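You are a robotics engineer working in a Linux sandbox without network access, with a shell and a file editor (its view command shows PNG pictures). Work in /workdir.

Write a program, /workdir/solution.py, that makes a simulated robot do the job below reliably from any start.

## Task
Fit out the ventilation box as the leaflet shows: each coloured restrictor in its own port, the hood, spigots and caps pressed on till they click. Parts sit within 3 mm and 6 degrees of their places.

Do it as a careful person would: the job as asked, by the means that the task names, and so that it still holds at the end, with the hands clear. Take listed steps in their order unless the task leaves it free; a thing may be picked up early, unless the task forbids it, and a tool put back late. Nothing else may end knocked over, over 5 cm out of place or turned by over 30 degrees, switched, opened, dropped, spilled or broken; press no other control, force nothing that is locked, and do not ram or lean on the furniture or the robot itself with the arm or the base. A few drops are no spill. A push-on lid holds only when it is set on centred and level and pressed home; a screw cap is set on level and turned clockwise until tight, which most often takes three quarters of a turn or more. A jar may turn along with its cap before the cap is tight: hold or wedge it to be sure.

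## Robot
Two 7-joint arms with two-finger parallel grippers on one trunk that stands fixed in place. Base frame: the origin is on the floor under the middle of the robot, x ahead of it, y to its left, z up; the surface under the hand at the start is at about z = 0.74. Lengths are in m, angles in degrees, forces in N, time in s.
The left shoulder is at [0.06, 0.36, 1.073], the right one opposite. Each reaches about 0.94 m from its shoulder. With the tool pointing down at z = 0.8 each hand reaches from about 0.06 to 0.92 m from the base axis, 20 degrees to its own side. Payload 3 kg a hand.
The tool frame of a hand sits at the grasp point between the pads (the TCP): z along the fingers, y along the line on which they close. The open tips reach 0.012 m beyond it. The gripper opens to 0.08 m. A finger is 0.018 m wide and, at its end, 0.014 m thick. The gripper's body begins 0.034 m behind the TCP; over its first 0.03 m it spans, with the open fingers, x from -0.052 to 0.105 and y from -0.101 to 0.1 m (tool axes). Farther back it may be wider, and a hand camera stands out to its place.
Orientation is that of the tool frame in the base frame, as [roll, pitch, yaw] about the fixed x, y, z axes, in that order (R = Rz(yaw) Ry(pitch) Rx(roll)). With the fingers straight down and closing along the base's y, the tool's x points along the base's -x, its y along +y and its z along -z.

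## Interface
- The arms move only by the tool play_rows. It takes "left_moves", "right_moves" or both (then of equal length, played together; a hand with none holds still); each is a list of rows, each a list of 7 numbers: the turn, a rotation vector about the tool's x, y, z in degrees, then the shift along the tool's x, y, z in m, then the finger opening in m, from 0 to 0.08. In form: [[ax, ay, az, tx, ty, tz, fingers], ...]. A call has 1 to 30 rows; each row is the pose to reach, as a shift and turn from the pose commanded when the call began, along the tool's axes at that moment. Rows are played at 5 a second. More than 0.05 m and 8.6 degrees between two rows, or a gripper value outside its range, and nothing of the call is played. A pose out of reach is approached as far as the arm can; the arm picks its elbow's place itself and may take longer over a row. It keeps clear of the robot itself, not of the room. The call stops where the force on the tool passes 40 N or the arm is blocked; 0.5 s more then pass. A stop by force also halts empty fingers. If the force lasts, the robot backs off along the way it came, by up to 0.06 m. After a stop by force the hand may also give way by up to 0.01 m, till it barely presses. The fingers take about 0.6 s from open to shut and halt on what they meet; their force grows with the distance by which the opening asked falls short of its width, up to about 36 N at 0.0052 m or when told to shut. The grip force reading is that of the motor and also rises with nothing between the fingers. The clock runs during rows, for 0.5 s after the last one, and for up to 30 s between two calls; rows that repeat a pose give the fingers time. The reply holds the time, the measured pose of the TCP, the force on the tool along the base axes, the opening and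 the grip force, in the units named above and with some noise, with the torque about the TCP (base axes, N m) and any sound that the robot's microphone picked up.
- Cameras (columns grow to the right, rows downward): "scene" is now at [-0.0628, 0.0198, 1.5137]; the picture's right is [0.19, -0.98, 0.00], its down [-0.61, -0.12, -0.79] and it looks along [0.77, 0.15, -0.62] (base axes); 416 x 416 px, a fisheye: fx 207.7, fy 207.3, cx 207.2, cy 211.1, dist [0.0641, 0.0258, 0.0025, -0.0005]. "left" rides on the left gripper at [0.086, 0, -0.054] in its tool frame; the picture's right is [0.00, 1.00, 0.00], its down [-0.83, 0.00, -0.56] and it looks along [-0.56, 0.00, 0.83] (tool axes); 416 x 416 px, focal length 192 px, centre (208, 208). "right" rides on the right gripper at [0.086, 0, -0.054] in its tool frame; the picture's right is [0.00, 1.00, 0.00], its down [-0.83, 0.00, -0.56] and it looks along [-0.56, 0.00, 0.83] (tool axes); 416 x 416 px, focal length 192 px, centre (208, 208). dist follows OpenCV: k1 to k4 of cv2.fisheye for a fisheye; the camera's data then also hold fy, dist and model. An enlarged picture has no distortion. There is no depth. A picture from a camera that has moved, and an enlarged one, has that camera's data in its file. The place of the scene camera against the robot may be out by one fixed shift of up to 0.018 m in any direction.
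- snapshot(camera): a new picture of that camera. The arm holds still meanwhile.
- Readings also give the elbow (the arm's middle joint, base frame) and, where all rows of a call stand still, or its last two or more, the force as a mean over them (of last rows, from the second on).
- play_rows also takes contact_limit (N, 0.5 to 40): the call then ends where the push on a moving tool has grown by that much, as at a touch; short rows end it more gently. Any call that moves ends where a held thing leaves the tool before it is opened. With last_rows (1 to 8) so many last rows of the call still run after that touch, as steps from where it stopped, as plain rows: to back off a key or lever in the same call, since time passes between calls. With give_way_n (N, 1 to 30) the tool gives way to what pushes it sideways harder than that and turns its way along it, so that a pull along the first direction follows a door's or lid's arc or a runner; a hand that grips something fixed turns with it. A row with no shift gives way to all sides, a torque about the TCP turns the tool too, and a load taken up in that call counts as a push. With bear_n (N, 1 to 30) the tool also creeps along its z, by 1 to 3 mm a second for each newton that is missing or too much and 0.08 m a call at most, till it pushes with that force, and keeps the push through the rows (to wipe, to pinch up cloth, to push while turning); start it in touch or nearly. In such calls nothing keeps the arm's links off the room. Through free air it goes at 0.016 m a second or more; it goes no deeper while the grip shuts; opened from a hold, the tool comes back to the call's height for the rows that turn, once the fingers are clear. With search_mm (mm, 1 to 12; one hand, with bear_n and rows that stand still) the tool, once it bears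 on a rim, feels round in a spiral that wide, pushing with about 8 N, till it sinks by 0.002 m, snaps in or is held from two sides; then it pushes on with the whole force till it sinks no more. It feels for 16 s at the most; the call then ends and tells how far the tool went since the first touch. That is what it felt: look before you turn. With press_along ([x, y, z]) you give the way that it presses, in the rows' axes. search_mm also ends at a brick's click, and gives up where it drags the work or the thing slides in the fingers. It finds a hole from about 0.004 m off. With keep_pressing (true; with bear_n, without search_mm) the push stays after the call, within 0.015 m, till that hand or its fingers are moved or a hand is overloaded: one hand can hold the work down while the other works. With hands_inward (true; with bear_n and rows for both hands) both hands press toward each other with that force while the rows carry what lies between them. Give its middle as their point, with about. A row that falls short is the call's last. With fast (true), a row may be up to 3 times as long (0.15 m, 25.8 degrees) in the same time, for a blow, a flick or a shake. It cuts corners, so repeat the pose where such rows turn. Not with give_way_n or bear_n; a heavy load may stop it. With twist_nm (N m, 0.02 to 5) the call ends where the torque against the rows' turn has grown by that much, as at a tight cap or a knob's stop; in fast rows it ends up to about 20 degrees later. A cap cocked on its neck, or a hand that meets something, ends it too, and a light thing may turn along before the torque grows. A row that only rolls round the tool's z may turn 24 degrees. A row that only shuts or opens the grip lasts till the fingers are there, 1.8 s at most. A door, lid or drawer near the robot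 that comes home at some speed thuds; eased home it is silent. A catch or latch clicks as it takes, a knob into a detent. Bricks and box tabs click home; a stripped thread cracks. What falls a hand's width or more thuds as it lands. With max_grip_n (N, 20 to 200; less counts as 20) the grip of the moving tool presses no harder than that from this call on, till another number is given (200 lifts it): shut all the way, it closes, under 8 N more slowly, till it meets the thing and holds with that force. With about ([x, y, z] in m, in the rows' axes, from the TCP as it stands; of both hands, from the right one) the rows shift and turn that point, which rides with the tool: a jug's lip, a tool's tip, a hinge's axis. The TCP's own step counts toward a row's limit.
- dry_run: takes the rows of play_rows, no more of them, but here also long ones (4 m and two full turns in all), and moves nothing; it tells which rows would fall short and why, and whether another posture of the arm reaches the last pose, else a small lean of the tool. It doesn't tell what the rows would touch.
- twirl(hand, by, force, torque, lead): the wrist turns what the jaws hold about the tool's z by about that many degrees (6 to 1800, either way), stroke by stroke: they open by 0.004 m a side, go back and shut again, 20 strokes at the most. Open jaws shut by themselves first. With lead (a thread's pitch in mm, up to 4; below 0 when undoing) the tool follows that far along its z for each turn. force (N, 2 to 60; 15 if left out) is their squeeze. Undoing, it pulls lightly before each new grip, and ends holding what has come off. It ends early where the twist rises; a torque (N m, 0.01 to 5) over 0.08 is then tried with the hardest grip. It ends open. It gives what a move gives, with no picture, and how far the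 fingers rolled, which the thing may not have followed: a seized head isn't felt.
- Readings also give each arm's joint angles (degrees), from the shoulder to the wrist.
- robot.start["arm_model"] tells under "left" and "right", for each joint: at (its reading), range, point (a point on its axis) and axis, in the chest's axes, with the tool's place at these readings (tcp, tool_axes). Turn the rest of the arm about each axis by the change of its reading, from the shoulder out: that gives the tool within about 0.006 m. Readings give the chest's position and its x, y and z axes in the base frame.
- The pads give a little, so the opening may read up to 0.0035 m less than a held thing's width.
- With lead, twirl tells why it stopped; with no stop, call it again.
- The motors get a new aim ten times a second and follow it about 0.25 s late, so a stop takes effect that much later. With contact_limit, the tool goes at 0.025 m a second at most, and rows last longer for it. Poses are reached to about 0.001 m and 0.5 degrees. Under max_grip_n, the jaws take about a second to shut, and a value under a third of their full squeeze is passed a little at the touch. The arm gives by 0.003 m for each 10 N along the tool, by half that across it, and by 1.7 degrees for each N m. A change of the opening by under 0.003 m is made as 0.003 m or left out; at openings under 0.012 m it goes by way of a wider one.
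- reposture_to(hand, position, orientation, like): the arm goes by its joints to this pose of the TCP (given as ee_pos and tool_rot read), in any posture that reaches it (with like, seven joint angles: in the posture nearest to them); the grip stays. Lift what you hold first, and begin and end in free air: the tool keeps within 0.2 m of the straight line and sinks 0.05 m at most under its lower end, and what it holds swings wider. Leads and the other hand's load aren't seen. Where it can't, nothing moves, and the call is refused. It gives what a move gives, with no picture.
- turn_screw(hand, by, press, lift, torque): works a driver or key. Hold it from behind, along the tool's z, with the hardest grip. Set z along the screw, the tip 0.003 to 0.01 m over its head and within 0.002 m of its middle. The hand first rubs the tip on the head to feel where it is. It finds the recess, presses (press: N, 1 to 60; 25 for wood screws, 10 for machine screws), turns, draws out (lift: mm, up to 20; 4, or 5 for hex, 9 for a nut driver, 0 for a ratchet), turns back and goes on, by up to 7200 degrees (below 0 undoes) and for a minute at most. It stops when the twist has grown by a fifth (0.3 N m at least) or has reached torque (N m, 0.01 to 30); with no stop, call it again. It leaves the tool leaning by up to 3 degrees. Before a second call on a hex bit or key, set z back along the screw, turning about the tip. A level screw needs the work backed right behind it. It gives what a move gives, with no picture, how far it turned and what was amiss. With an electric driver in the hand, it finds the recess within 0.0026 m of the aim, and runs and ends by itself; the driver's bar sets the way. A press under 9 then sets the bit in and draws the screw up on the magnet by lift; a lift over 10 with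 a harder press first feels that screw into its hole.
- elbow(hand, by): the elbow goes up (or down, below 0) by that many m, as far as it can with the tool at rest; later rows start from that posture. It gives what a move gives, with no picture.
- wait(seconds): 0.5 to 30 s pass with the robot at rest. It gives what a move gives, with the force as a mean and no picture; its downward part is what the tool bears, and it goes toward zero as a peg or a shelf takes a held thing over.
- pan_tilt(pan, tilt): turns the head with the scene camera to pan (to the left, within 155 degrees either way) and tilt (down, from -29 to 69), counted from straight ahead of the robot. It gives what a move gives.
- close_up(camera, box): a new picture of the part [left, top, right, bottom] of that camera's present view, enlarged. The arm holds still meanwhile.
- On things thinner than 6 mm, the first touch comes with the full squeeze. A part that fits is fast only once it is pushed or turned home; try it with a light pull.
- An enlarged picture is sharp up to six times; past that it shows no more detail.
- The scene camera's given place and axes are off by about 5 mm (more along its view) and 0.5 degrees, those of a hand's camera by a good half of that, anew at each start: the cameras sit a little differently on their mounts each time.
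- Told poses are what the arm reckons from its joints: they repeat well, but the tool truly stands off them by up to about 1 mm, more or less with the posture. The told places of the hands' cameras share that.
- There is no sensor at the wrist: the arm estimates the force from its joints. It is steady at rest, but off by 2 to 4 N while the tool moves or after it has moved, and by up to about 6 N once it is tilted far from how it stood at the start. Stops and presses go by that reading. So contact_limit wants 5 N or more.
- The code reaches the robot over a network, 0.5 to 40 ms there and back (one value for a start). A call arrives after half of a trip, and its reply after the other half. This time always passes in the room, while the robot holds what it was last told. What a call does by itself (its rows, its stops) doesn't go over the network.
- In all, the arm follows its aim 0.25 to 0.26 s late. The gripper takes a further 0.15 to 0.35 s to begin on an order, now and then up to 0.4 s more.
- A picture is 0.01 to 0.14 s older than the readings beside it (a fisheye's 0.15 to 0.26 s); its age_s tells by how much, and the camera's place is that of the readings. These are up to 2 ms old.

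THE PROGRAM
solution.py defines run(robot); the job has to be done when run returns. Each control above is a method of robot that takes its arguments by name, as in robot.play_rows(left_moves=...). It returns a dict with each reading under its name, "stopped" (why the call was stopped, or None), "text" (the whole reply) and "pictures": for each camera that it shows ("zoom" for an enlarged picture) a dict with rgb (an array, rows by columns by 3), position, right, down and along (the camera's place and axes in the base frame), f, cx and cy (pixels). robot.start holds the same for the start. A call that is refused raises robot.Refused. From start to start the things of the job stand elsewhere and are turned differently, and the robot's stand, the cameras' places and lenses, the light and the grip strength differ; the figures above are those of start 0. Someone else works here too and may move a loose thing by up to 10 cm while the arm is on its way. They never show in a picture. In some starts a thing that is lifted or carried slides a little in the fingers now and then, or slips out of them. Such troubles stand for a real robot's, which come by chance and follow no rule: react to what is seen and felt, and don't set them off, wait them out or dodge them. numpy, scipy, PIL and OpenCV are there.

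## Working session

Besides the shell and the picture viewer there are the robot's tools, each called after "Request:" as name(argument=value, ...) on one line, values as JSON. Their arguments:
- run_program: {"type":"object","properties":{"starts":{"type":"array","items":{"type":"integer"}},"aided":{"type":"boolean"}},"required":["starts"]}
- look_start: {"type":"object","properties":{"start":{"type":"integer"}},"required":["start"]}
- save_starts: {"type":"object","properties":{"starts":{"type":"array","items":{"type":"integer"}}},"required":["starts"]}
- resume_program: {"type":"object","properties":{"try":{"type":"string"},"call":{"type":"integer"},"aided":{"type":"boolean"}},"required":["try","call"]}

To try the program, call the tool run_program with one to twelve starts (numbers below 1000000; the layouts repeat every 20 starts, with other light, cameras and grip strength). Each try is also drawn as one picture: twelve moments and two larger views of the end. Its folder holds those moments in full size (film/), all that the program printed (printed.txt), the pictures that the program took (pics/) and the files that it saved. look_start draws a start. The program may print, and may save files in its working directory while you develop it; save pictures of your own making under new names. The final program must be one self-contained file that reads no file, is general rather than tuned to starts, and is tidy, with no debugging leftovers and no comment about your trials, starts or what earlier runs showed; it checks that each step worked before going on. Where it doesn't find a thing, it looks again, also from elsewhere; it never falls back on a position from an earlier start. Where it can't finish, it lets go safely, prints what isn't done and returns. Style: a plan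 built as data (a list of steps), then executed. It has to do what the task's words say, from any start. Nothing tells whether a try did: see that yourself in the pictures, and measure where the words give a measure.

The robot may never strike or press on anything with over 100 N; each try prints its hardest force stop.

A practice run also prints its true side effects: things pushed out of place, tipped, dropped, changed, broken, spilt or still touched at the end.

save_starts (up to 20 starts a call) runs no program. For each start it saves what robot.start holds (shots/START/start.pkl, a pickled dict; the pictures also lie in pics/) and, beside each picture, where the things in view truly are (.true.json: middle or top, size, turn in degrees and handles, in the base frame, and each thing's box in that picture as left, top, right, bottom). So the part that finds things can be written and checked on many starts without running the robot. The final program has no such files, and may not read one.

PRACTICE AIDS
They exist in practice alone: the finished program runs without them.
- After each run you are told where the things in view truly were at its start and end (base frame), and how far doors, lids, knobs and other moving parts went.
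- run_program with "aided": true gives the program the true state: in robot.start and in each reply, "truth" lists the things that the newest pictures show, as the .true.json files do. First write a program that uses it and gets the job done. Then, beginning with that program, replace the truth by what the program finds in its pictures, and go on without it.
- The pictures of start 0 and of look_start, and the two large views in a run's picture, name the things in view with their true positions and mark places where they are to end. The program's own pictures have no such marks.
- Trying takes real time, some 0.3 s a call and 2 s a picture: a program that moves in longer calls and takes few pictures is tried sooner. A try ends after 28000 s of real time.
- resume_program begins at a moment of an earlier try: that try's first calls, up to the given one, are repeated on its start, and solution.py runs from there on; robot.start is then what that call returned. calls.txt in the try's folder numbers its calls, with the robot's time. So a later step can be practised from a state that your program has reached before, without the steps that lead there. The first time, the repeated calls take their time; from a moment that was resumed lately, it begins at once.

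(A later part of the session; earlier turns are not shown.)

```bash
cd /workdir && ls && ls src dev && cat build.sh && wc -l src/*.py && cat src/a_geometry.py src/b_things.py
```

```text
build.sh
dev
log.txt
pics
runs
shots
solution.py
src
start0
dev:
base.py
collect1.py
collect2.py
core.py
data.py
dims.py
ed.py
ends.py
kin.py
mc.py
mc2.py
mont.py
ov.py
replay.py
res.py
summ.py
util.py

src:
a_geometry.py
b_things.py
c_vision.py
d_finding.py
e_hands.py
f_planning.py
g_job.py
z_debug.py
#!/bin/bash
cd /workdir; if [ "$1" = final ]; then cat src/[a-y]_*.py > solution.py; else cat src/[a-z]_*.py > solution.py; fi; python -c "import solution" && wc -l solution.py
  155 src/a_geometry.py
  129 src/b_things.py
  280 src/c_vision.py
  241 src/d_finding.py
  156 src/e_hands.py
  113 src/f_planning.py
  457 src/g_job.py
  113 src/z_debug.py
 1644 total
"""Fit out the ventilation box as its leaflet shows.

The job is the list STEPS. For each step a hand looks at the part, takes it, measures it in the
fingers and against the housing, sets it in and checks the result. Lengths are in m, angles in
degrees, and poses are 4 x 4 matrices.
"""
import itertools
from collections import namedtuple
from contextlib import suppress
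from dataclasses import dataclass
from functools import lru_cache, partial

import cv2
import numpy as np
from numpy.linalg import inv, norm
from scipy.optimize import least_squares, linprog
from scipy.spatial import ConvexHull
from scipy.spatial.transform import Rotation


# ---------------------------------------------------------------- geometry

def shift(x=0.0, y=0.0, z=0.0):
    pose = np.eye(4)
    pose[:3, 3] = x, y, z
    return pose


def nudge(step):
    """The pose made of a shift (first three numbers) and a rotation vector in radians."""
    pose = shift(*step[:3])
    pose[:3, :3] = cv2.Rodrigues(np.array(step[3:], float))[0]
    return pose


def turn(x=0.0, y=0.0, z=0.0):
    return nudge([0, 0, 0, *np.radians([x, y, z])])


def step_of(pose):
    """The inverse of nudge."""
    return np.r_[pose[:3, 3], Rotation.from_matrix(pose[:3, :3]).as_rotvec()]


def place(pose, points):
    return np.asarray(points) @ pose[:3, :3].T + pose[:3, 3]


def at_height(pose, z):
    return shift(z=z - pose[2, 3]) @ pose


def heading(vector):
    return np.degrees(np.arctan2(vector[1], vector[0]))


def slant(pose):
    """The angle between the z axis of a pose and the vertical."""
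    return np.degrees(np.arccos(min(1.0, abs(pose[2, 2]))))


def wrap(angle, period=360):
    return (angle + period / 2) % period - period / 2


def unit(vectors):
    return vectors / np.maximum(norm(vectors, axis=-1, keepdims=True), 1e-12)


def circle(radius, z=0.0, sides=32):
    angles = np.arange(sides) * 2 * np.pi / sides
    return np.c_[radius * np.cos(angles), radius * np.sin(angles), np.full(sides, z)]


def rectangle(xs, ys, z=0.0):
    return np.array([[xs[0], ys[0], z], [xs[1], ys[0], z], [xs[1], ys[1], z], [xs[0], ys[1], z]])


def spread_out(points, count):
    """As many of the points as count, chosen far apart."""
    chosen, apart = [], np.full(len(points), np.inf)
    for _ in range(min(count, len(points))):
        chosen.append(points[apart.argmax()])
        apart = np.minimum(apart, norm(points - chosen[-1], axis=1))
    return np.array(chosen)


def lattice(xs, ys, z, cell):
    x, y = np.meshgrid(np.arange(*xs, cell), np.arange(*ys, cell), indexing="ij")
    return np.dstack([x, y, np.full(x.shape, z)])


class Solid:
    """A convex solid."""

    def __init__(self, *corners):
        self.corners = np.vstack(corners)
        hull = ConvexHull(self.corners)
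        planes = hull.equations[np.unique(hull.equations.round(5), axis=0, return_index=True)[1]]
        self.normals, self.offsets = planes[:, :3], planes[:, 3]
        self.triangles = self.corners[hull.simplices]
        self.middle = (self.corners.min(0) + self.corners.max(0)) / 2
        self.radius = norm(self.corners - self.middle, axis=1).max()

    def distance(self, points):
        """A lower bound of the distance of points from the solid, negative inside."""
        return (points @ self.normals.T + self.offsets).max(-1)

    def skin(self, spacing):
        """Points all over the surface."""
        points = []
        for a, b, c in self.triangles:
            count = int(norm([b - a, c - b, a - c], axis=1).max() / spacing) + 1
            u, v = np.array(np.triu_indices(count + 1))[..., None] / count
            points.append(a + v * (b - a) + u * (c - b))
        points = np.vstack(points)
        return points[np.unique(np.rint(points / spacing), axis=0, return_index=True)[1]]

    def hides(self, eye, points, margin=0.0):
        """Which of the points lie behind the solid, grown by margin, as seen from eye."""
        near = self.normals @ eye + self.offsets - margin
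        slope = (eye - points) @ self.normals.T
        cut = near / np.where(abs(slope) < 1e-12, 1e-12, slope)
        enter = np.where(slope > -1e-12, cut, 0).max(-1).clip(0)
        leave = np.where(slope > -1e-12, 1, cut).min(-1)
        return enter < np.minimum(leave, 1 - 0.002 / norm(eye - points, axis=-1))


def block(xs, ys, zs):
    return Solid(rectangle(xs, ys, zs[0]), rectangle(xs, ys, zs[1]))


def lathe(*profile, sides=32):
    """The solid of revolution through the (radius, height) pairs."""
    return Solid(*(circle(radius, z, sides) for radius, z in profile))


def ring(inner, outer, bottom, top, sides=32):
    rims = np.array([circle(r, z, sides) for r in (inner, outer) for z in (bottom, top)])
    return [Solid(rims[:, i - 1], rims[:, i]) for i in range(sides)]


Body = namedtuple("Body", "solids pose")


def level(points, bodies):
    """The height of the highest of the upright, flat-topped bodies under or over each point."""
    heights = np.zeros(len(points))
    for body in bodies:
        local = place(inv(body.pose), points) * (1, 1, 0)
        for solid in body.solids:
            top = solid.corners[:, 2].max()
            over = solid.distance(local + (0, 0, top - 0.002)) < 0
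            heights[over] = np.maximum(heights[over], body.pose[2, 3] + top)
    return heights


# ---------------------------------------------------------------- the things of the job

TABLE, BOARD, DECK = 0.740, 0.749, 0.829        # heights of the table, the board, the housing's top
COLLAR, BORE = 0.009, 0.021                     # height and inner radius of a port's collar

# The housing's frame lies in its top face, with x pointing away from the filter slot.
SLOT = -0.107
PORTS = {"lounge": (-0.035, 0.044), "spare 1": (0.050, 0.044), "bed 1": (0.135, 0.044),
         "study": (-0.035, -0.044), "bed 2": (0.050, -0.044), "spare 2": (0.135, -0.044)}
CASE = block((-0.145, 0.175), (-0.095, 0.095), (BOARD - DECK, 0))
INLET = block((-0.175, -0.145), (-0.062, 0.062), (BOARD - DECK, -0.008))
RIM = ring(BORE, 0.024, 0, COLLAR, sides=16)
RIM_HULL = lathe((0.024, 0), (0.024, COLLAR), sides=16)
DISCS = [circle(0.018, 0.0002) + (x, y, 0) for x, y in PORTS.values()]
LABELS = [rectangle((x - 0.02275, x + 0.02275), np.sign(y) * 0.084 + np.array([-0.0067, 0.0067]))
          for x, y in PORTS.values()]
TOP = rectangle((-0.145, 0.175), (-0.095, 0.095))

# The board's frame lies in the middle of its top, with x pointing away from the robot.
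BOARD_HALF = np.array([0.265, 0.428])
PLATE = block(*np.outer(BOARD_HALF, (-1, 1)), (TABLE - BOARD, 0))
BENCH = block((-0.31, 0.30), (-0.54, 0.54), (-0.04, TABLE - BOARD))
PEGS = [block((x - 0.013, x + 0.013), (0.241, 0.281), (0, 0.013)) for x in (-0.119, -0.009)]    # the filter's stand
LEAFLET = Solid(rectangle((0.064, 0.220), (-0.428, 0.008)), rectangle((0.207, 0.220), (-0.428, 0.008), 0.272))


@dataclass(eq=False)
class Kind:
    """A kind of part and how it is handled. Its frame lies in the middle of its underside."""
    name: str
    colour: str
    count: int
    solids: list
    grip: float                 # height of the TCP over the underside
    width: float                # opening read while it is held
    span: float                 # opening with which the fingers come and go
    seat: float = 0.0           # height of the underside over the housing's top when it is in place
    mouth: float = COLLAR       # that height where it first meets its place
    drop: float = 0.0           # how far it falls into place by itself once it is let go
    aside: float = 0.0          # distance of the TCP from the axis
    bore: float = 0.0           # radius within which one can look through it
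    tips: float = 0.0           # opening with which the fingertips push it home
    pushes: tuple = (10, 10)    # the forces with which they do so, one after the other
    rolls: tuple = (0,)         # sideways leans of the tool with which it may be lifted out of a corner
    keyed: bool = False         # it has to lie along or across the housing
    snaps: bool = False

    def __post_init__(self):
        self.hull = Solid(*(solid.corners for solid in self.solids))
        self.bulk = [self.hull] if len(self.solids) > 2 else self.solids
        self.size = np.ptp(self.hull.corners, axis=0)
        self.round = abs(self.size[0] - self.size[1]) < 0.001
        self.barred = self.round and self.keyed     # only a bar across its hole shows how it is turned
        self.travel = self.mouth - self.seat - self.drop     # how far the hand brings it into its place
        skin = np.vstack([solid.skin(0.003) for solid in self.solids])
        self.skin = skin[norm(skin[:, :2], axis=1) >= self.bore]


def bar(width, length, height, chamfer):
    outer, inner = (np.outer((width / 2 - c, length / 2 - c), (-1, 1)) for c in (0, chamfer))
    return [Solid(rectangle(*inner, 0), rectangle(*outer, chamfer / 2), rectangle(*outer, height - chamfer),
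                  rectangle(*inner, height))]


def restrictor(colour, count, hole):
    solids = ring(hole, 0.01986, 0, 0.0048) + [block((-hole, hole), (-0.0024, 0.0024), (0, 0.0055)),
                                               lathe((0.006, 0.0045), (0.006, 0.021), (0.005, 0.022), sides=16)]
    return Kind(colour + " restrictor", colour, count, solids, grip=0.0235, width=0.0108, span=0.028,
                drop=0.002, rolls=(0, -15, 15), keyed=True)


FILTER = Kind("filter", "white", 1, bar(0.012, 0.140, 0.072, 0.0012), grip=0.070, width=0.0115, span=0.030,
              seat=-0.056, mouth=0.0, drop=0.003, keyed=True)
HOOD = Kind("hood", "orange", 1, bar(0.0258, 0.1556, 0.0212, 0.0005), grip=0.018, width=0.0256, span=0.044,
            mouth=0.016, pushes=(36, 44), rolls=(0, -15, 15), keyed=True, snaps=True)
GREEN = restrictor("green", 1, 0.0159)
YELLOW = restrictor("yellow", 2, 0.0122)
RED = restrictor("red", 1, 0.0088)
SPIGOT = Kind("spigot", "black", 4,
              [lathe((0.0288, 0), (0.0288, 0.0131)),
               lathe((0.0239, 0.0125), (0.0243, 0.0306), (0.0243, 0.0386), (0.0239, 0.0484), (0.0225, 0.050))],
              grip=0.041, width=0.0475, span=0.064, bore=0.021, tips=0.034, pushes=(36, 44), snaps=True)
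SEAL = Kind("seal", "blue", 4, ring(0.0251, 0.02933, 0.0005, 0.011), grip=0.018, width=0.005, span=0.018,
            seat=0.0125, mouth=0.050, drop=0.0335, aside=0.026, tips=0.053, pushes=(20, 28, 35))
CAP = Kind("cap", "white", 2, [lathe((0.0290, 0), (0.0291, 0.0136), (0.0269, 0.016))], grip=0.018, width=0.0565,
           span=0.070, pushes=(36, 44), snaps=True)
KINDS = [FILTER, HOOD, GREEN, YELLOW, RED, SPIGOT, SEAL, CAP]

Step = namedtuple("Step", "kind place")
PLACES = {"slot": (SLOT, 0.0), **PORTS}
ROOMS = {"lounge": GREEN, "bed 1": YELLOW, "bed 2": YELLOW, "study": RED}
STEPS = [Step(FILTER, "slot"),
         Step(HOOD, "slot"),
         *(Step(kind, room) for room, kind in ROOMS.items()),
         *(Step(SPIGOT, room) for room in ROOMS),
         *(Step(SEAL, room) for room in ROOMS),
         Step(CAP, "spare 1"),
         Step(CAP, "spare 2")]


def seat_of(step):
    """Where the part of a step belongs, in the housing's frame."""
    return shift(*PLACES[step.place], step.kind.seat)


@lru_cache(maxsize=None)
def gripper(opening):
    """The solids of a gripper in its tool frame: two fingers, then its body, camera and wrist."""
    fingers = []
    for side in (1, -1):
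        inner = side * opening / 2
        fingers.append(Solid(rectangle((-0.009, 0.009), (inner, inner + side * 0.014), 0.012),
                             rectangle((-0.012, 0.012), (inner, inner + side * 0.028), -0.034)))
    return fingers + [
        Solid(rectangle((-0.021, 0.021), (-0.101, 0.101), -0.034),
              rectangle((-0.029, 0.029), (-0.104, 0.104), -0.062),
              rectangle((-0.029, 0.029), (-0.100, 0.100), -0.110)),
        block((-0.053, -0.025), (-0.019, 0.019), (-0.086, -0.046)),
        block((0.076, 0.114), (-0.015, 0.015), (-0.100, -0.049)),
        block((-0.035, 0.035), (-0.092, 0.092), (-0.160, -0.110)),
        lathe((0.057, -0.110), (0.057, -0.270), sides=12)]


@lru_cache(maxsize=None)
def gripper_skin(opening):
    spacings = 0.003, 0.003, 0.008, 0.008, 0.008, 0.016, 0.016
    return np.vstack([solid.skin(spacing) for solid, spacing in zip(gripper(opening), spacings)])
```

```bash
cd /workdir && cat src/g_job.py
```

```text
# ---------------------------------------------------------------- the job

ATTEMPTS = 12
# Offsets along the tool's x and y at which a part is tried in its place; each row follows a new look.
PROBES = [[(0, 0)],
          [(0, 0), (0.0015, 0), (-0.0015, 0)],
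          [(0, 0.0015), (0, -0.0015), (0.003, 0), (-0.003, 0)]]


class Job:
    def __init__(self, robot):
        self.hands = [Hand(robot, "left"), Hand(robot, "right")]
        self.scene = Scene()
        self.busy = self.hands[0]       # the hand that was last sent somewhere

    # ------------------------------------------------------------ getting about

    def go(self, hand, goal):
        self.busy = hand
        for other in self.hands:
            if other is not hand:
                self.park(other)
        for corner in Planner(self.scene).way(hand, goal):
            hand.move(corner)

    def park(self, hand):
        if norm((hand.pose - hand.rest)[:3, 3]) > 0.02:
            for corner in Planner(self.scene).way(hand, hand.rest):
                hand.move(corner)
            if hand.askew and hand.held is None:
                hand.raise_elbow()

    # ------------------------------------------------------------ looking round

    def survey(self):
        """Find the housing and the board, calibrate the cameras on the housing, and find the parts."""
        scene, views = self.scene, []
        for x, spread in ((0.42, 0.0), (0.64, 0.0), (0.53, 0.08), (0.72, 0.06)):
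            for hand, y in zip(self.hands, (0.33, -0.22)):
                hand.move(shift(x, y + hand.sign * spread, 1.06) @ turn(y=10) @ DOWN)
                views.append(hand.look())
                hand.camera.balance([view for view in views if view.camera is hand.camera])
            if len(views) >= 4:
                for view in views:
                    view.tints.clear()
                scene.housing = find_housing(views)
                scene.board = None if scene.housing is None else find_board(views, scene.housing)
                if scene.board is not None:
                    break
        else:
            raise Trouble("the housing and its board were not found")
        for hand in reversed(self.hands):
            views += self.calibrate(hand)
        board = find_board(views, scene.housing)
        scene.board = scene.board if board is None else board
        scene.discover(views)
        self.search(KINDS)

    def calibrate(self, hand):
        away = (self.scene.housing[:3, 3] - hand.shoulder) * (1, 1, 0)
        spot = at_height(shift(*hand.shoulder + unit(away) * min(norm(away), 0.75)), 1.0)
        views = []
        for angle in (85, 0, -85, -40, 40):
            self.go(hand, spot @ turn(z=heading(away) + hand.sign * angle) @ DOWN)
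            views.append(hand.look())
            housing = calibrate(hand.camera, views, self.scene.housing) if len(views) >= 3 else None
            if housing is not None:
                self.scene.housing = housing
                return views
        raise Trouble(f"the {hand.side} camera could not be calibrated")

    def vantages(self, near):
        """Poses of the hands from which to look over the board, those nearest to a point first."""
        spots = place(self.scene.board, lattice((-0.2, 0.2), (-0.42, 0.43), 0, 0.28)).reshape(-1, 3)
        for spot in [near, *sorted(spots, key=lambda spot: norm(spot - near))]:
            hand = min(self.hands, key=lambda hand: norm(spot - hand.shoulder))
            away = (spot - hand.shoulder) * (1, 1, 0)
            over = hand.shoulder + unit(away) * max(norm(away), 0.3)
            yield hand, hand.drawn_in(at_height(shift(*over), 1.04) @ turn(z=heading(away)) @ turn(y=10) @ DOWN)

    def search(self, kinds, near=None):
        """Look from one place after another until no part of these kinds is missing."""
        for hand, pose in self.vantages(self.scene.board[:3, 3] if near is None else near):
            if not any(map(self.scene.missing, kinds)):
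                return
            hand.opening = OPEN
            self.go(hand, pose)
            self.scene.discover([hand.look()])

    def find_housing_again(self, hand):
        """Look for the housing from high up, after it was not where it had been."""
        seated = [Body(step.kind.solids, seat_of(step)) for step in self.scene.done]
        views = []
        for angle in (0, 60, -60):
            spot = at_height(shift(*self.scene.housing[:3, 3]), HIGH)
            self.go(hand, hand.drawn_in(spot @ turn(z=hand.bearing(spot) + angle) @ DOWN))
            views.append(hand.look())
            housing = find_housing(views, seated)
            if housing is not None:
                self.scene.housing = housing
                return
        raise Trouble("the housing was not found")

    # ------------------------------------------------------------ taking parts

    def aim(self, step):
        """Where the part of a step is let go."""
        return self.scene.housing @ seat_of(step) @ shift(z=step.kind.drop)

    def choose(self, kind, target):
        planner, best = Planner(self.scene), Choice(np.inf, None, None, None)
        for hand in sorted(self.hands, key=lambda hand: hand is not self.busy):
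            for part in self.scene.loose:
                if part.kind is kind:
                    choice = planner.taking(hand, part, target, best.cost - 0.05)
                    best = best if choice.grip is None else choice
        return best

    def relay(self, kind, target):
        """The best way to bring a part to its place by way of the board: its cost, the first grip and the hands."""
        first = self.choose(kind, None)
        if first.grip is None:
            return np.inf, first, []
        second = min(self.hands, key=lambda hand: norm(target[:3, 3] - hand.shoulder))
        planner, hands = Planner(self.scene), [first.hand, second]
        spots = itertools.islice(planner.free_spots(hands, kind, target[:3, 3], first.part), 1)
        more = min((planner.taking(second, Part(kind, spot @ turn(z=yaw)), target).cost
                    for spot in spots for yaw in (0, 90)), default=np.inf)
        return first.cost + more + (10 if kind is FILTER else 0.3), first, hands

    def inspect(self, hand, part, grip):
        """Measure a part from where it is to be gripped, and from more sides if that leaves a doubt."""
        kind, over = part.kind, shift(z=0.10) @ part.pose @ grip
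        stands = [over]
        if kind.barred:
            stands.insert(0, Planner(self.scene).overhead(hand, part.pose[:3, 3], over))
        first = len(stands)
        for height, angle in itertools.product((TRANSIT, HIGH), (70, -70)):
            spot = at_height(shift(*part.pose[:3, 3]), max(height, over[2, 3]))
            stands.append(spot @ turn(z=heading(-over[:, 0]) + angle) @ DOWN)
        views, found = [], Fit(part.pose, 0.0, 0.0)
        for number, stand in enumerate(map(hand.drawn_in, stands), 1):
            if number > first and Planner(self.scene).cost(hand, stand, kind.span) > 1:
                continue
            self.go(hand, stand)
            views.append(hand.look(place(part.pose, kind.hull.corners)))
            if number >= first:
                found = self.scene.measure(kind, part.pose, views, part)
                plain = slant(found.pose) < 3 and abs(found.pose[2, 3] - BOARD) < 0.003
                if found.support < 0.15 or (found.support > 0.7 and (plain or number > first)):
                    break
        if found.support < (0.5 if kind.round else 0.65) or found.length < 0.06:
            self.scene.loose.remove(part)
            self.scene.discover([hand.look()])
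            raise Trouble(f"the {kind.name} is not where it was")
        part.pose = found.pose

    def take(self, choice, target):
        """Look at the chosen part from close by, then grip it and lift it."""
        hand, part, kind = choice.hand, choice.part, choice.part.kind
        hand.opening = kind.span
        try:
            self.inspect(hand, part, choice.grip)
            choice = Planner(self.scene).taking(hand, part, target)
            if choice.grip is None:
                raise Trouble(f"the {kind.name} cannot be taken as planned")
            self.grasp(hand, part, choice.grip)
        except Trouble:
            hand.failed += [] if choice.grip is None else [part.pose @ choice.grip]
            raise
        self.scene.loose.remove(part)
        self.scene.handled.add(kind)
        hand.move(shift(z=0.03) @ hand.pose, 0.015)

    def grasp(self, hand, part, grip):
        kind = part.kind

        def above(height):
            return part.pose @ shift(z=height) @ grip

        clear = kind.size[2] - kind.grip + 0.020
        self.go(hand, above(clear))
        hand.settle(above(clear), 0.0008)
        if hand.feel(above(0)) > 0.003:
            hand.move(above(0.05))
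            raise Trouble(f"the fingers met something on their way to the {kind.name}")
        hand.set_fingers(0.0)
        if abs(hand.width - kind.width) > 0.002:
            hand.set_fingers(kind.span)
            hand.move(above(0.05))
            raise Trouble(f"the fingers did not close on the {kind.name}")
        hand.held, hand.grip = kind, squared(kind, inv(part.pose) @ hand.pose)

    def put_down(self, hand, hands, near):
        """Stand the held part on a free spot of the board that the hands reach."""
        goal = Planner(self.scene).standing(hand, hands, near)
        part = Part(hand.held, goal @ inv(hand.grip))
        self.go(hand, shift(z=0.05) @ goal)
        hand.feel(shift(z=0.008) @ goal)
        if not hand.stopped:
            hand.feel(shift(z=-0.004) @ goal)
        self.let_go(hand)
        self.scene.loose.append(part)

    def let_go(self, hand):
        kind, hand.held = hand.held, None
        hand.set_fingers(kind.span)
        hand.move(shift(z=0.035) @ hand.pose, 0.015)

    def fetch(self, step):
        """Get a part for the step into a hand that can set it in; by way of the board if that is better."""
        target = self.aim(step)
        self.search([step.kind], self.busy.pose[:3, 3])
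        choice = self.choose(step.kind, target)
        if choice.cost > 2:
            cost, first, hands = self.relay(step.kind, target)
            if cost < choice.cost:
                self.take(first, None)
                self.put_down(first.hand, hands, target[:3, 3])
                choice = self.choose(step.kind, target)
        if choice.grip is None:
            raise Trouble(f"no {step.kind.name} can be brought to its place")
        self.take(choice, target)
        return choice.hand

    # ------------------------------------------------------------ setting parts in

    def measure_grip(self, hand, view):
        """Measure how the held part sits in the fingers: as it was taken, or slid, swung or off its middle."""
        kind, pose = hand.held, hand.load().pose

        def measure(guess, freedom, **options):
            return fit(partial(part_edges, kind), guess, [view], freedom, about=inv(guess) @ hand.pose, **options)

        best = measure(pose, (0.001, 0.001, 0.0004, 0.4, 0.4, 0.7), slide=0.004)
        if best.support < 0.65 or norm((best.pose - pose)[:3, 3]) > 0.002:
            slid = measure(pose, (0.0005, 0.001, 0.005, 0.4, 1, 0.7))
            if slid.support > best.support - 0.03 and (pose - slid.pose)[2, 3] > 0.0015:
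                best = slid
        if best.support < 0.65:
            fits = [measure(pose, (0.003, 0.001, 0.004, 2, 20, 1), start=hand.pose @ turn(y=angle) @ inv(hand.grip))
                    for angle in range(-36, 37, 12)]
            if not kind.round:
                fits += [measure(pose @ shift(y=along), (0.005, 0.001, 0.0004, 0.4, 0.4, 0.7))
                         for along in np.linspace(-0.07, 0.07, 15)]
            other = max(fits, key=lambda found: found.support)
            best = other if other.support > best.support + 0.15 else best
        if best.support > 0.4:
            hand.grip = inv(best.pose) @ hand.pose

    def plan_placing(self, hand, step):
        """How the held part is best turned in its place. The last millimetres down are felt, not planned."""
        near = shift(z=0.003) @ self.aim(step)
        cost, goal = Planner(self.scene).placing(hand, step.kind, hand.grip, near, start=hand.pose)
        if cost == np.inf:
            raise Trouble(f"the {step.kind.name} cannot be set in as it is held")
        return inv(near) @ goal

    def look_past_load(self, hand):
        """A whole picture, in which the held part is measured and then counts as being in the way."""
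        view = hand.look()
        self.measure_grip(hand, view)
        view.screens = [hand.load()]
        return view

    def line_up(self, hand, step):
        """Hold the part over its place and measure both. Returns the TCP's pose for letting it go."""
        kind, scene = step.kind, self.scene
        for _ in range(3):
            self.go(hand, at_height(self.aim(step) @ self.plan_placing(hand, step) @ hand.grip, TRANSIT))
            if scene.track(self.look_past_load(hand), step.place) > 0.45:
                break
            self.find_housing_again(hand)
        else:
            raise Trouble("the housing could not be measured")
        spin, hover = self.plan_placing(hand, step), shift(z=kind.travel + 0.018)
        for _ in range(3):
            self.go(hand, hover @ self.aim(step) @ spin @ hand.grip)
            scene.track(self.look_past_load(hand), step.place, 0.001)
            self.measure_grip(hand, hand.look(place(hand.load().pose, kind.hull.corners)))
            goal = self.aim(step) @ spin @ hand.grip
            miss = step_of(inv(hover @ goal) @ hand.pose)
            if norm(miss[:3]) < 0.005 and np.degrees(norm(miss[3:])) < 5:
                break
        return goal

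    def enters(self, hand, kind, goal):
        """Lower the held part, and press it home if it snaps and the grip allows. Returns whether it went in."""
        hand.snapped = False
        hand.settle(shift(z=kind.travel + 0.003) @ goal)
        hand.feel(shift(z=-0.003 * kind.snaps) @ goal)
        if (hand.pose - goal)[2, 3] > min(0.005, kind.travel - 0.0005):
            return False
        return hand.press() if kind in (HOOD, SPIGOT) and norm(hand.grip[:2, 3]) < 0.012 else True

    def set_in(self, hand, step):
        """Bring the held part into its place and let it go; where it meets the rim, try a little aside."""
        kind = step.kind
        for probes in PROBES:
            goal = self.line_up(hand, step)
            for along, across in probes:
                aside = shift(*(goal @ (along, across, 0, 0))[:2])
                if self.enters(hand, kind, aside @ goal):
                    self.let_go(hand)
                    return
                hand.move(at_height(hand.pose, goal[2, 3] + kind.travel + 0.004), 0.015)
            hand.move(shift(z=kind.travel + 0.018) @ goal, 0.015)
        raise Trouble(f"the {kind.name} does not go into its place")

    def push_home(self, hand, step, force):
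        """Push the part that lies at its place down with the fingertips. Returns how high over its seat it stays."""
        kind, planner = step.kind, Planner(self.scene)
        top = self.scene.housing @ seat_of(step) @ shift(z=kind.size[2])
        # Leaning fingers push with an edge of their tips.
        poses = [top @ turn(z=angle) @ turn(y=lean) @ DOWN @ shift(0.009 * np.sign(lean), 0, -0.012)
                 for angle in range(0, 360, 10) for lean in (0, -14, 14)]
        pose = min(poses, key=lambda pose: planner.cost(hand, shift(z=0.003) @ pose, kind.tips) + slant(pose) / 12
                   + abs(hand.twist(pose) - hand.twist(hand.pose)) / 500)
        clear = shift(z=kind.mouth - kind.seat + 0.004)
        hand.set_fingers(kind.tips)
        self.go(hand, clear @ pose)
        hand.settle(clear @ pose, 0.0006)
        high = hand.feel(shift(z=-0.002) @ pose, 7 if kind.snaps else force) - 0.002
        if kind.snaps:
            hand.press(force)
        hand.move(shift(z=0.02) @ clear @ pose, 0.015)
        hand.set_fingers(kind.span)
        return high

    def sits(self, hand, step):
        """How clearly the part is seen to sit in its place, from 0 to 1."""
        kind, seat = step.kind, self.scene.housing @ seat_of(step)
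        view = hand.look(place(seat, kind.hull.corners))
        found = fit(partial(part_edges, kind), seat, [view], (0.001, 0.001, 0.0004, 0.7, 0.7, 2),
                    self.scene.screens(), 0.003)
        miss = step_of(inv(seat) @ found.pose)
        return found.support if norm(miss[:3]) < 0.003 and np.degrees(norm(miss[3:5])) < 4 else 0.0

    def is_home(self, hand, step):
        """Whether the part that was let go has snapped on or is seen in its place, after a push if need be."""
        kind = step.kind
        if hand.snapped if kind.snaps else self.sits(hand, step) > 0.75:
            return True
        for force in kind.pushes:
            high = self.push_home(hand, step, force)
            if hand.snapped if kind.snaps else abs(high) < 0.003 and self.sits(hand, step) > 0.5:
                return True
        return False

    def straighten_bar(self, hand, step):
        """Look at a restrictor in its port from right above, and turn it there until it lies along the housing."""
        kind, seat = step.kind, self.scene.housing @ seat_of(step)
        for tolerance in (3.5, 4.5, 4.5, 5.5, 6.5):
            self.go(hand, Planner(self.scene).overhead(hand, seat[:3, 3], hand.pose))
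            found = along_bar(kind, seat, hand.look(place(seat, kind.hull.corners)))
            yaw = wrap(heading((inv(seat) @ found)[:, 0]), 180)
            if abs(yaw) < tolerance:
                return
            part = Part(kind, seat @ turn(z=yaw))
            grip = Planner(self.scene).taking(hand, part, seat).grip
            if grip is None:
                break
            self.grasp(hand, part, grip)
            hand.move(seat @ hand.grip)
            self.let_go(hand)
        raise Trouble(f"the {kind.name} does not lie along the housing")

    # ------------------------------------------------------------ bringing the housing within reach

    def overreach(self, housing):
        """By how much the farthest place of the housing is beyond the hands' comfortable reach."""
        return max(min(hand.stretch(at_height(housing @ shift(*spot), TRANSIT) @ DOWN) for hand in self.hands)
                   for spot in PLACES.values()) - REACH + 0.003

    def bring_nearer(self):
        """Slide the housing a little, by a pair of its collars, if a place on it is out of reach."""
        scene = self.scene
        if self.overreach(scene.housing) < 0:
            return
        walls = np.vstack([CASE.skin(0.01), INLET.skin(0.01)])
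        others = [Body([LEAFLET], scene.board), *(Body([part.kind.hull], part.pose) for part in scene.loose)]

        def cost(slide):
            points = place(slide @ scene.housing, walls)
            gap = min(body.solids[0].distance(place(inv(body.pose), points)).min() for body in others)
            return 1000 * max(0, self.overreach(slide @ scene.housing) + 0.003) + np.exp(-gap / 0.003) + 50 * norm(slide[:2, 3])

        slide = min((shift(*spot) for spot in lattice((-0.04, 0.041), (-0.04, 0.041), 0, 0.004).reshape(-1, 3)
                     if norm(spot) < 0.043), key=cost)
        planner = Planner(scene)
        holds = [(hand, shift(x, 0, 0.014) @ turn(z=yaw) @ DOWN)
                 for hand in self.hands for x in (-0.035, 0.050, 0.135) for yaw in (0, 180)]
        hand, hold = min(holds, key=lambda pair: 10 * abs(pair[1][0, 3])
                         + planner.cost(pair[0], shift(z=0.012) @ scene.housing @ pair[1], 0.074))
        hand.opening = 0.074
        self.go(hand, at_height(scene.housing @ hold, TRANSIT))
        if scene.track(hand.look(), "study") < 0.45:
            raise Trouble("the housing is not where it was")
        self.go(hand, shift(z=0.012) @ scene.housing @ hold)
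        if hand.feel(scene.housing @ hold) > 0.003:
            raise Trouble("the fingers do not go into the ports")
        hand.set_fingers(0.0)
        before = hand.pose
        hand.move(slide @ hand.pose, 0.004)
        scene.housing = hand.pose @ inv(before) @ scene.housing
        hand.set_fingers(0.074)
        hand.move(at_height(hand.pose, TRANSIT), 0.02)
        if scene.track(hand.look(), "study") < 0.45:
            self.find_housing_again(hand)

    # ------------------------------------------------------------ the steps

    def attempt(self, name, action):
        """Try an action until it works, each time with empty hands. Returns whether it did."""
        for _ in range(ATTEMPTS):
            try:
                if self.busy.held:
                    self.put_down(self.busy, [self.busy], self.busy.pose[:3, 3])
                if self.busy.askew and self.scene.board is not None:
                    self.park(self.busy)
                action()
                return True
            except Trouble as trouble:
                print(f"{name}: {trouble}")
        return False

    def carry_out(self, step):
        hand = self.fetch(step)
        self.set_in(hand, step)
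        try:
            if not self.is_home(hand, step):
                raise Trouble(f"the {step.kind.name} does not sit in its place")
            if step.kind.barred:
                self.straighten_bar(hand, step)
        except Trouble:
            if hand.held is None:
                self.scene.loose.append(Part(step.kind, self.scene.housing @ seat_of(step)))
            raise
        self.scene.done.append(step)

    def withdraw(self):
        for hand in sorted(self.hands, key=lambda hand: hand is not self.busy):
            self.park(hand)


def run(robot):
    job = Job(robot)
    plan = [("find the things", job.survey),
            ("bring the housing within reach", job.bring_nearer),
            *((f"{step.kind.name} at {step.place}", partial(job.carry_out, step)) for step in STEPS)]
    while plan and job.attempt(*plan[0]):
        del plan[0]
    if job.scene.board is not None:
        job.attempt("take the hands away", job.withdraw)
    print("Not done: " + ", ".join(name for name, _ in plan) if plan else "The ventilation box is fitted out.")
```

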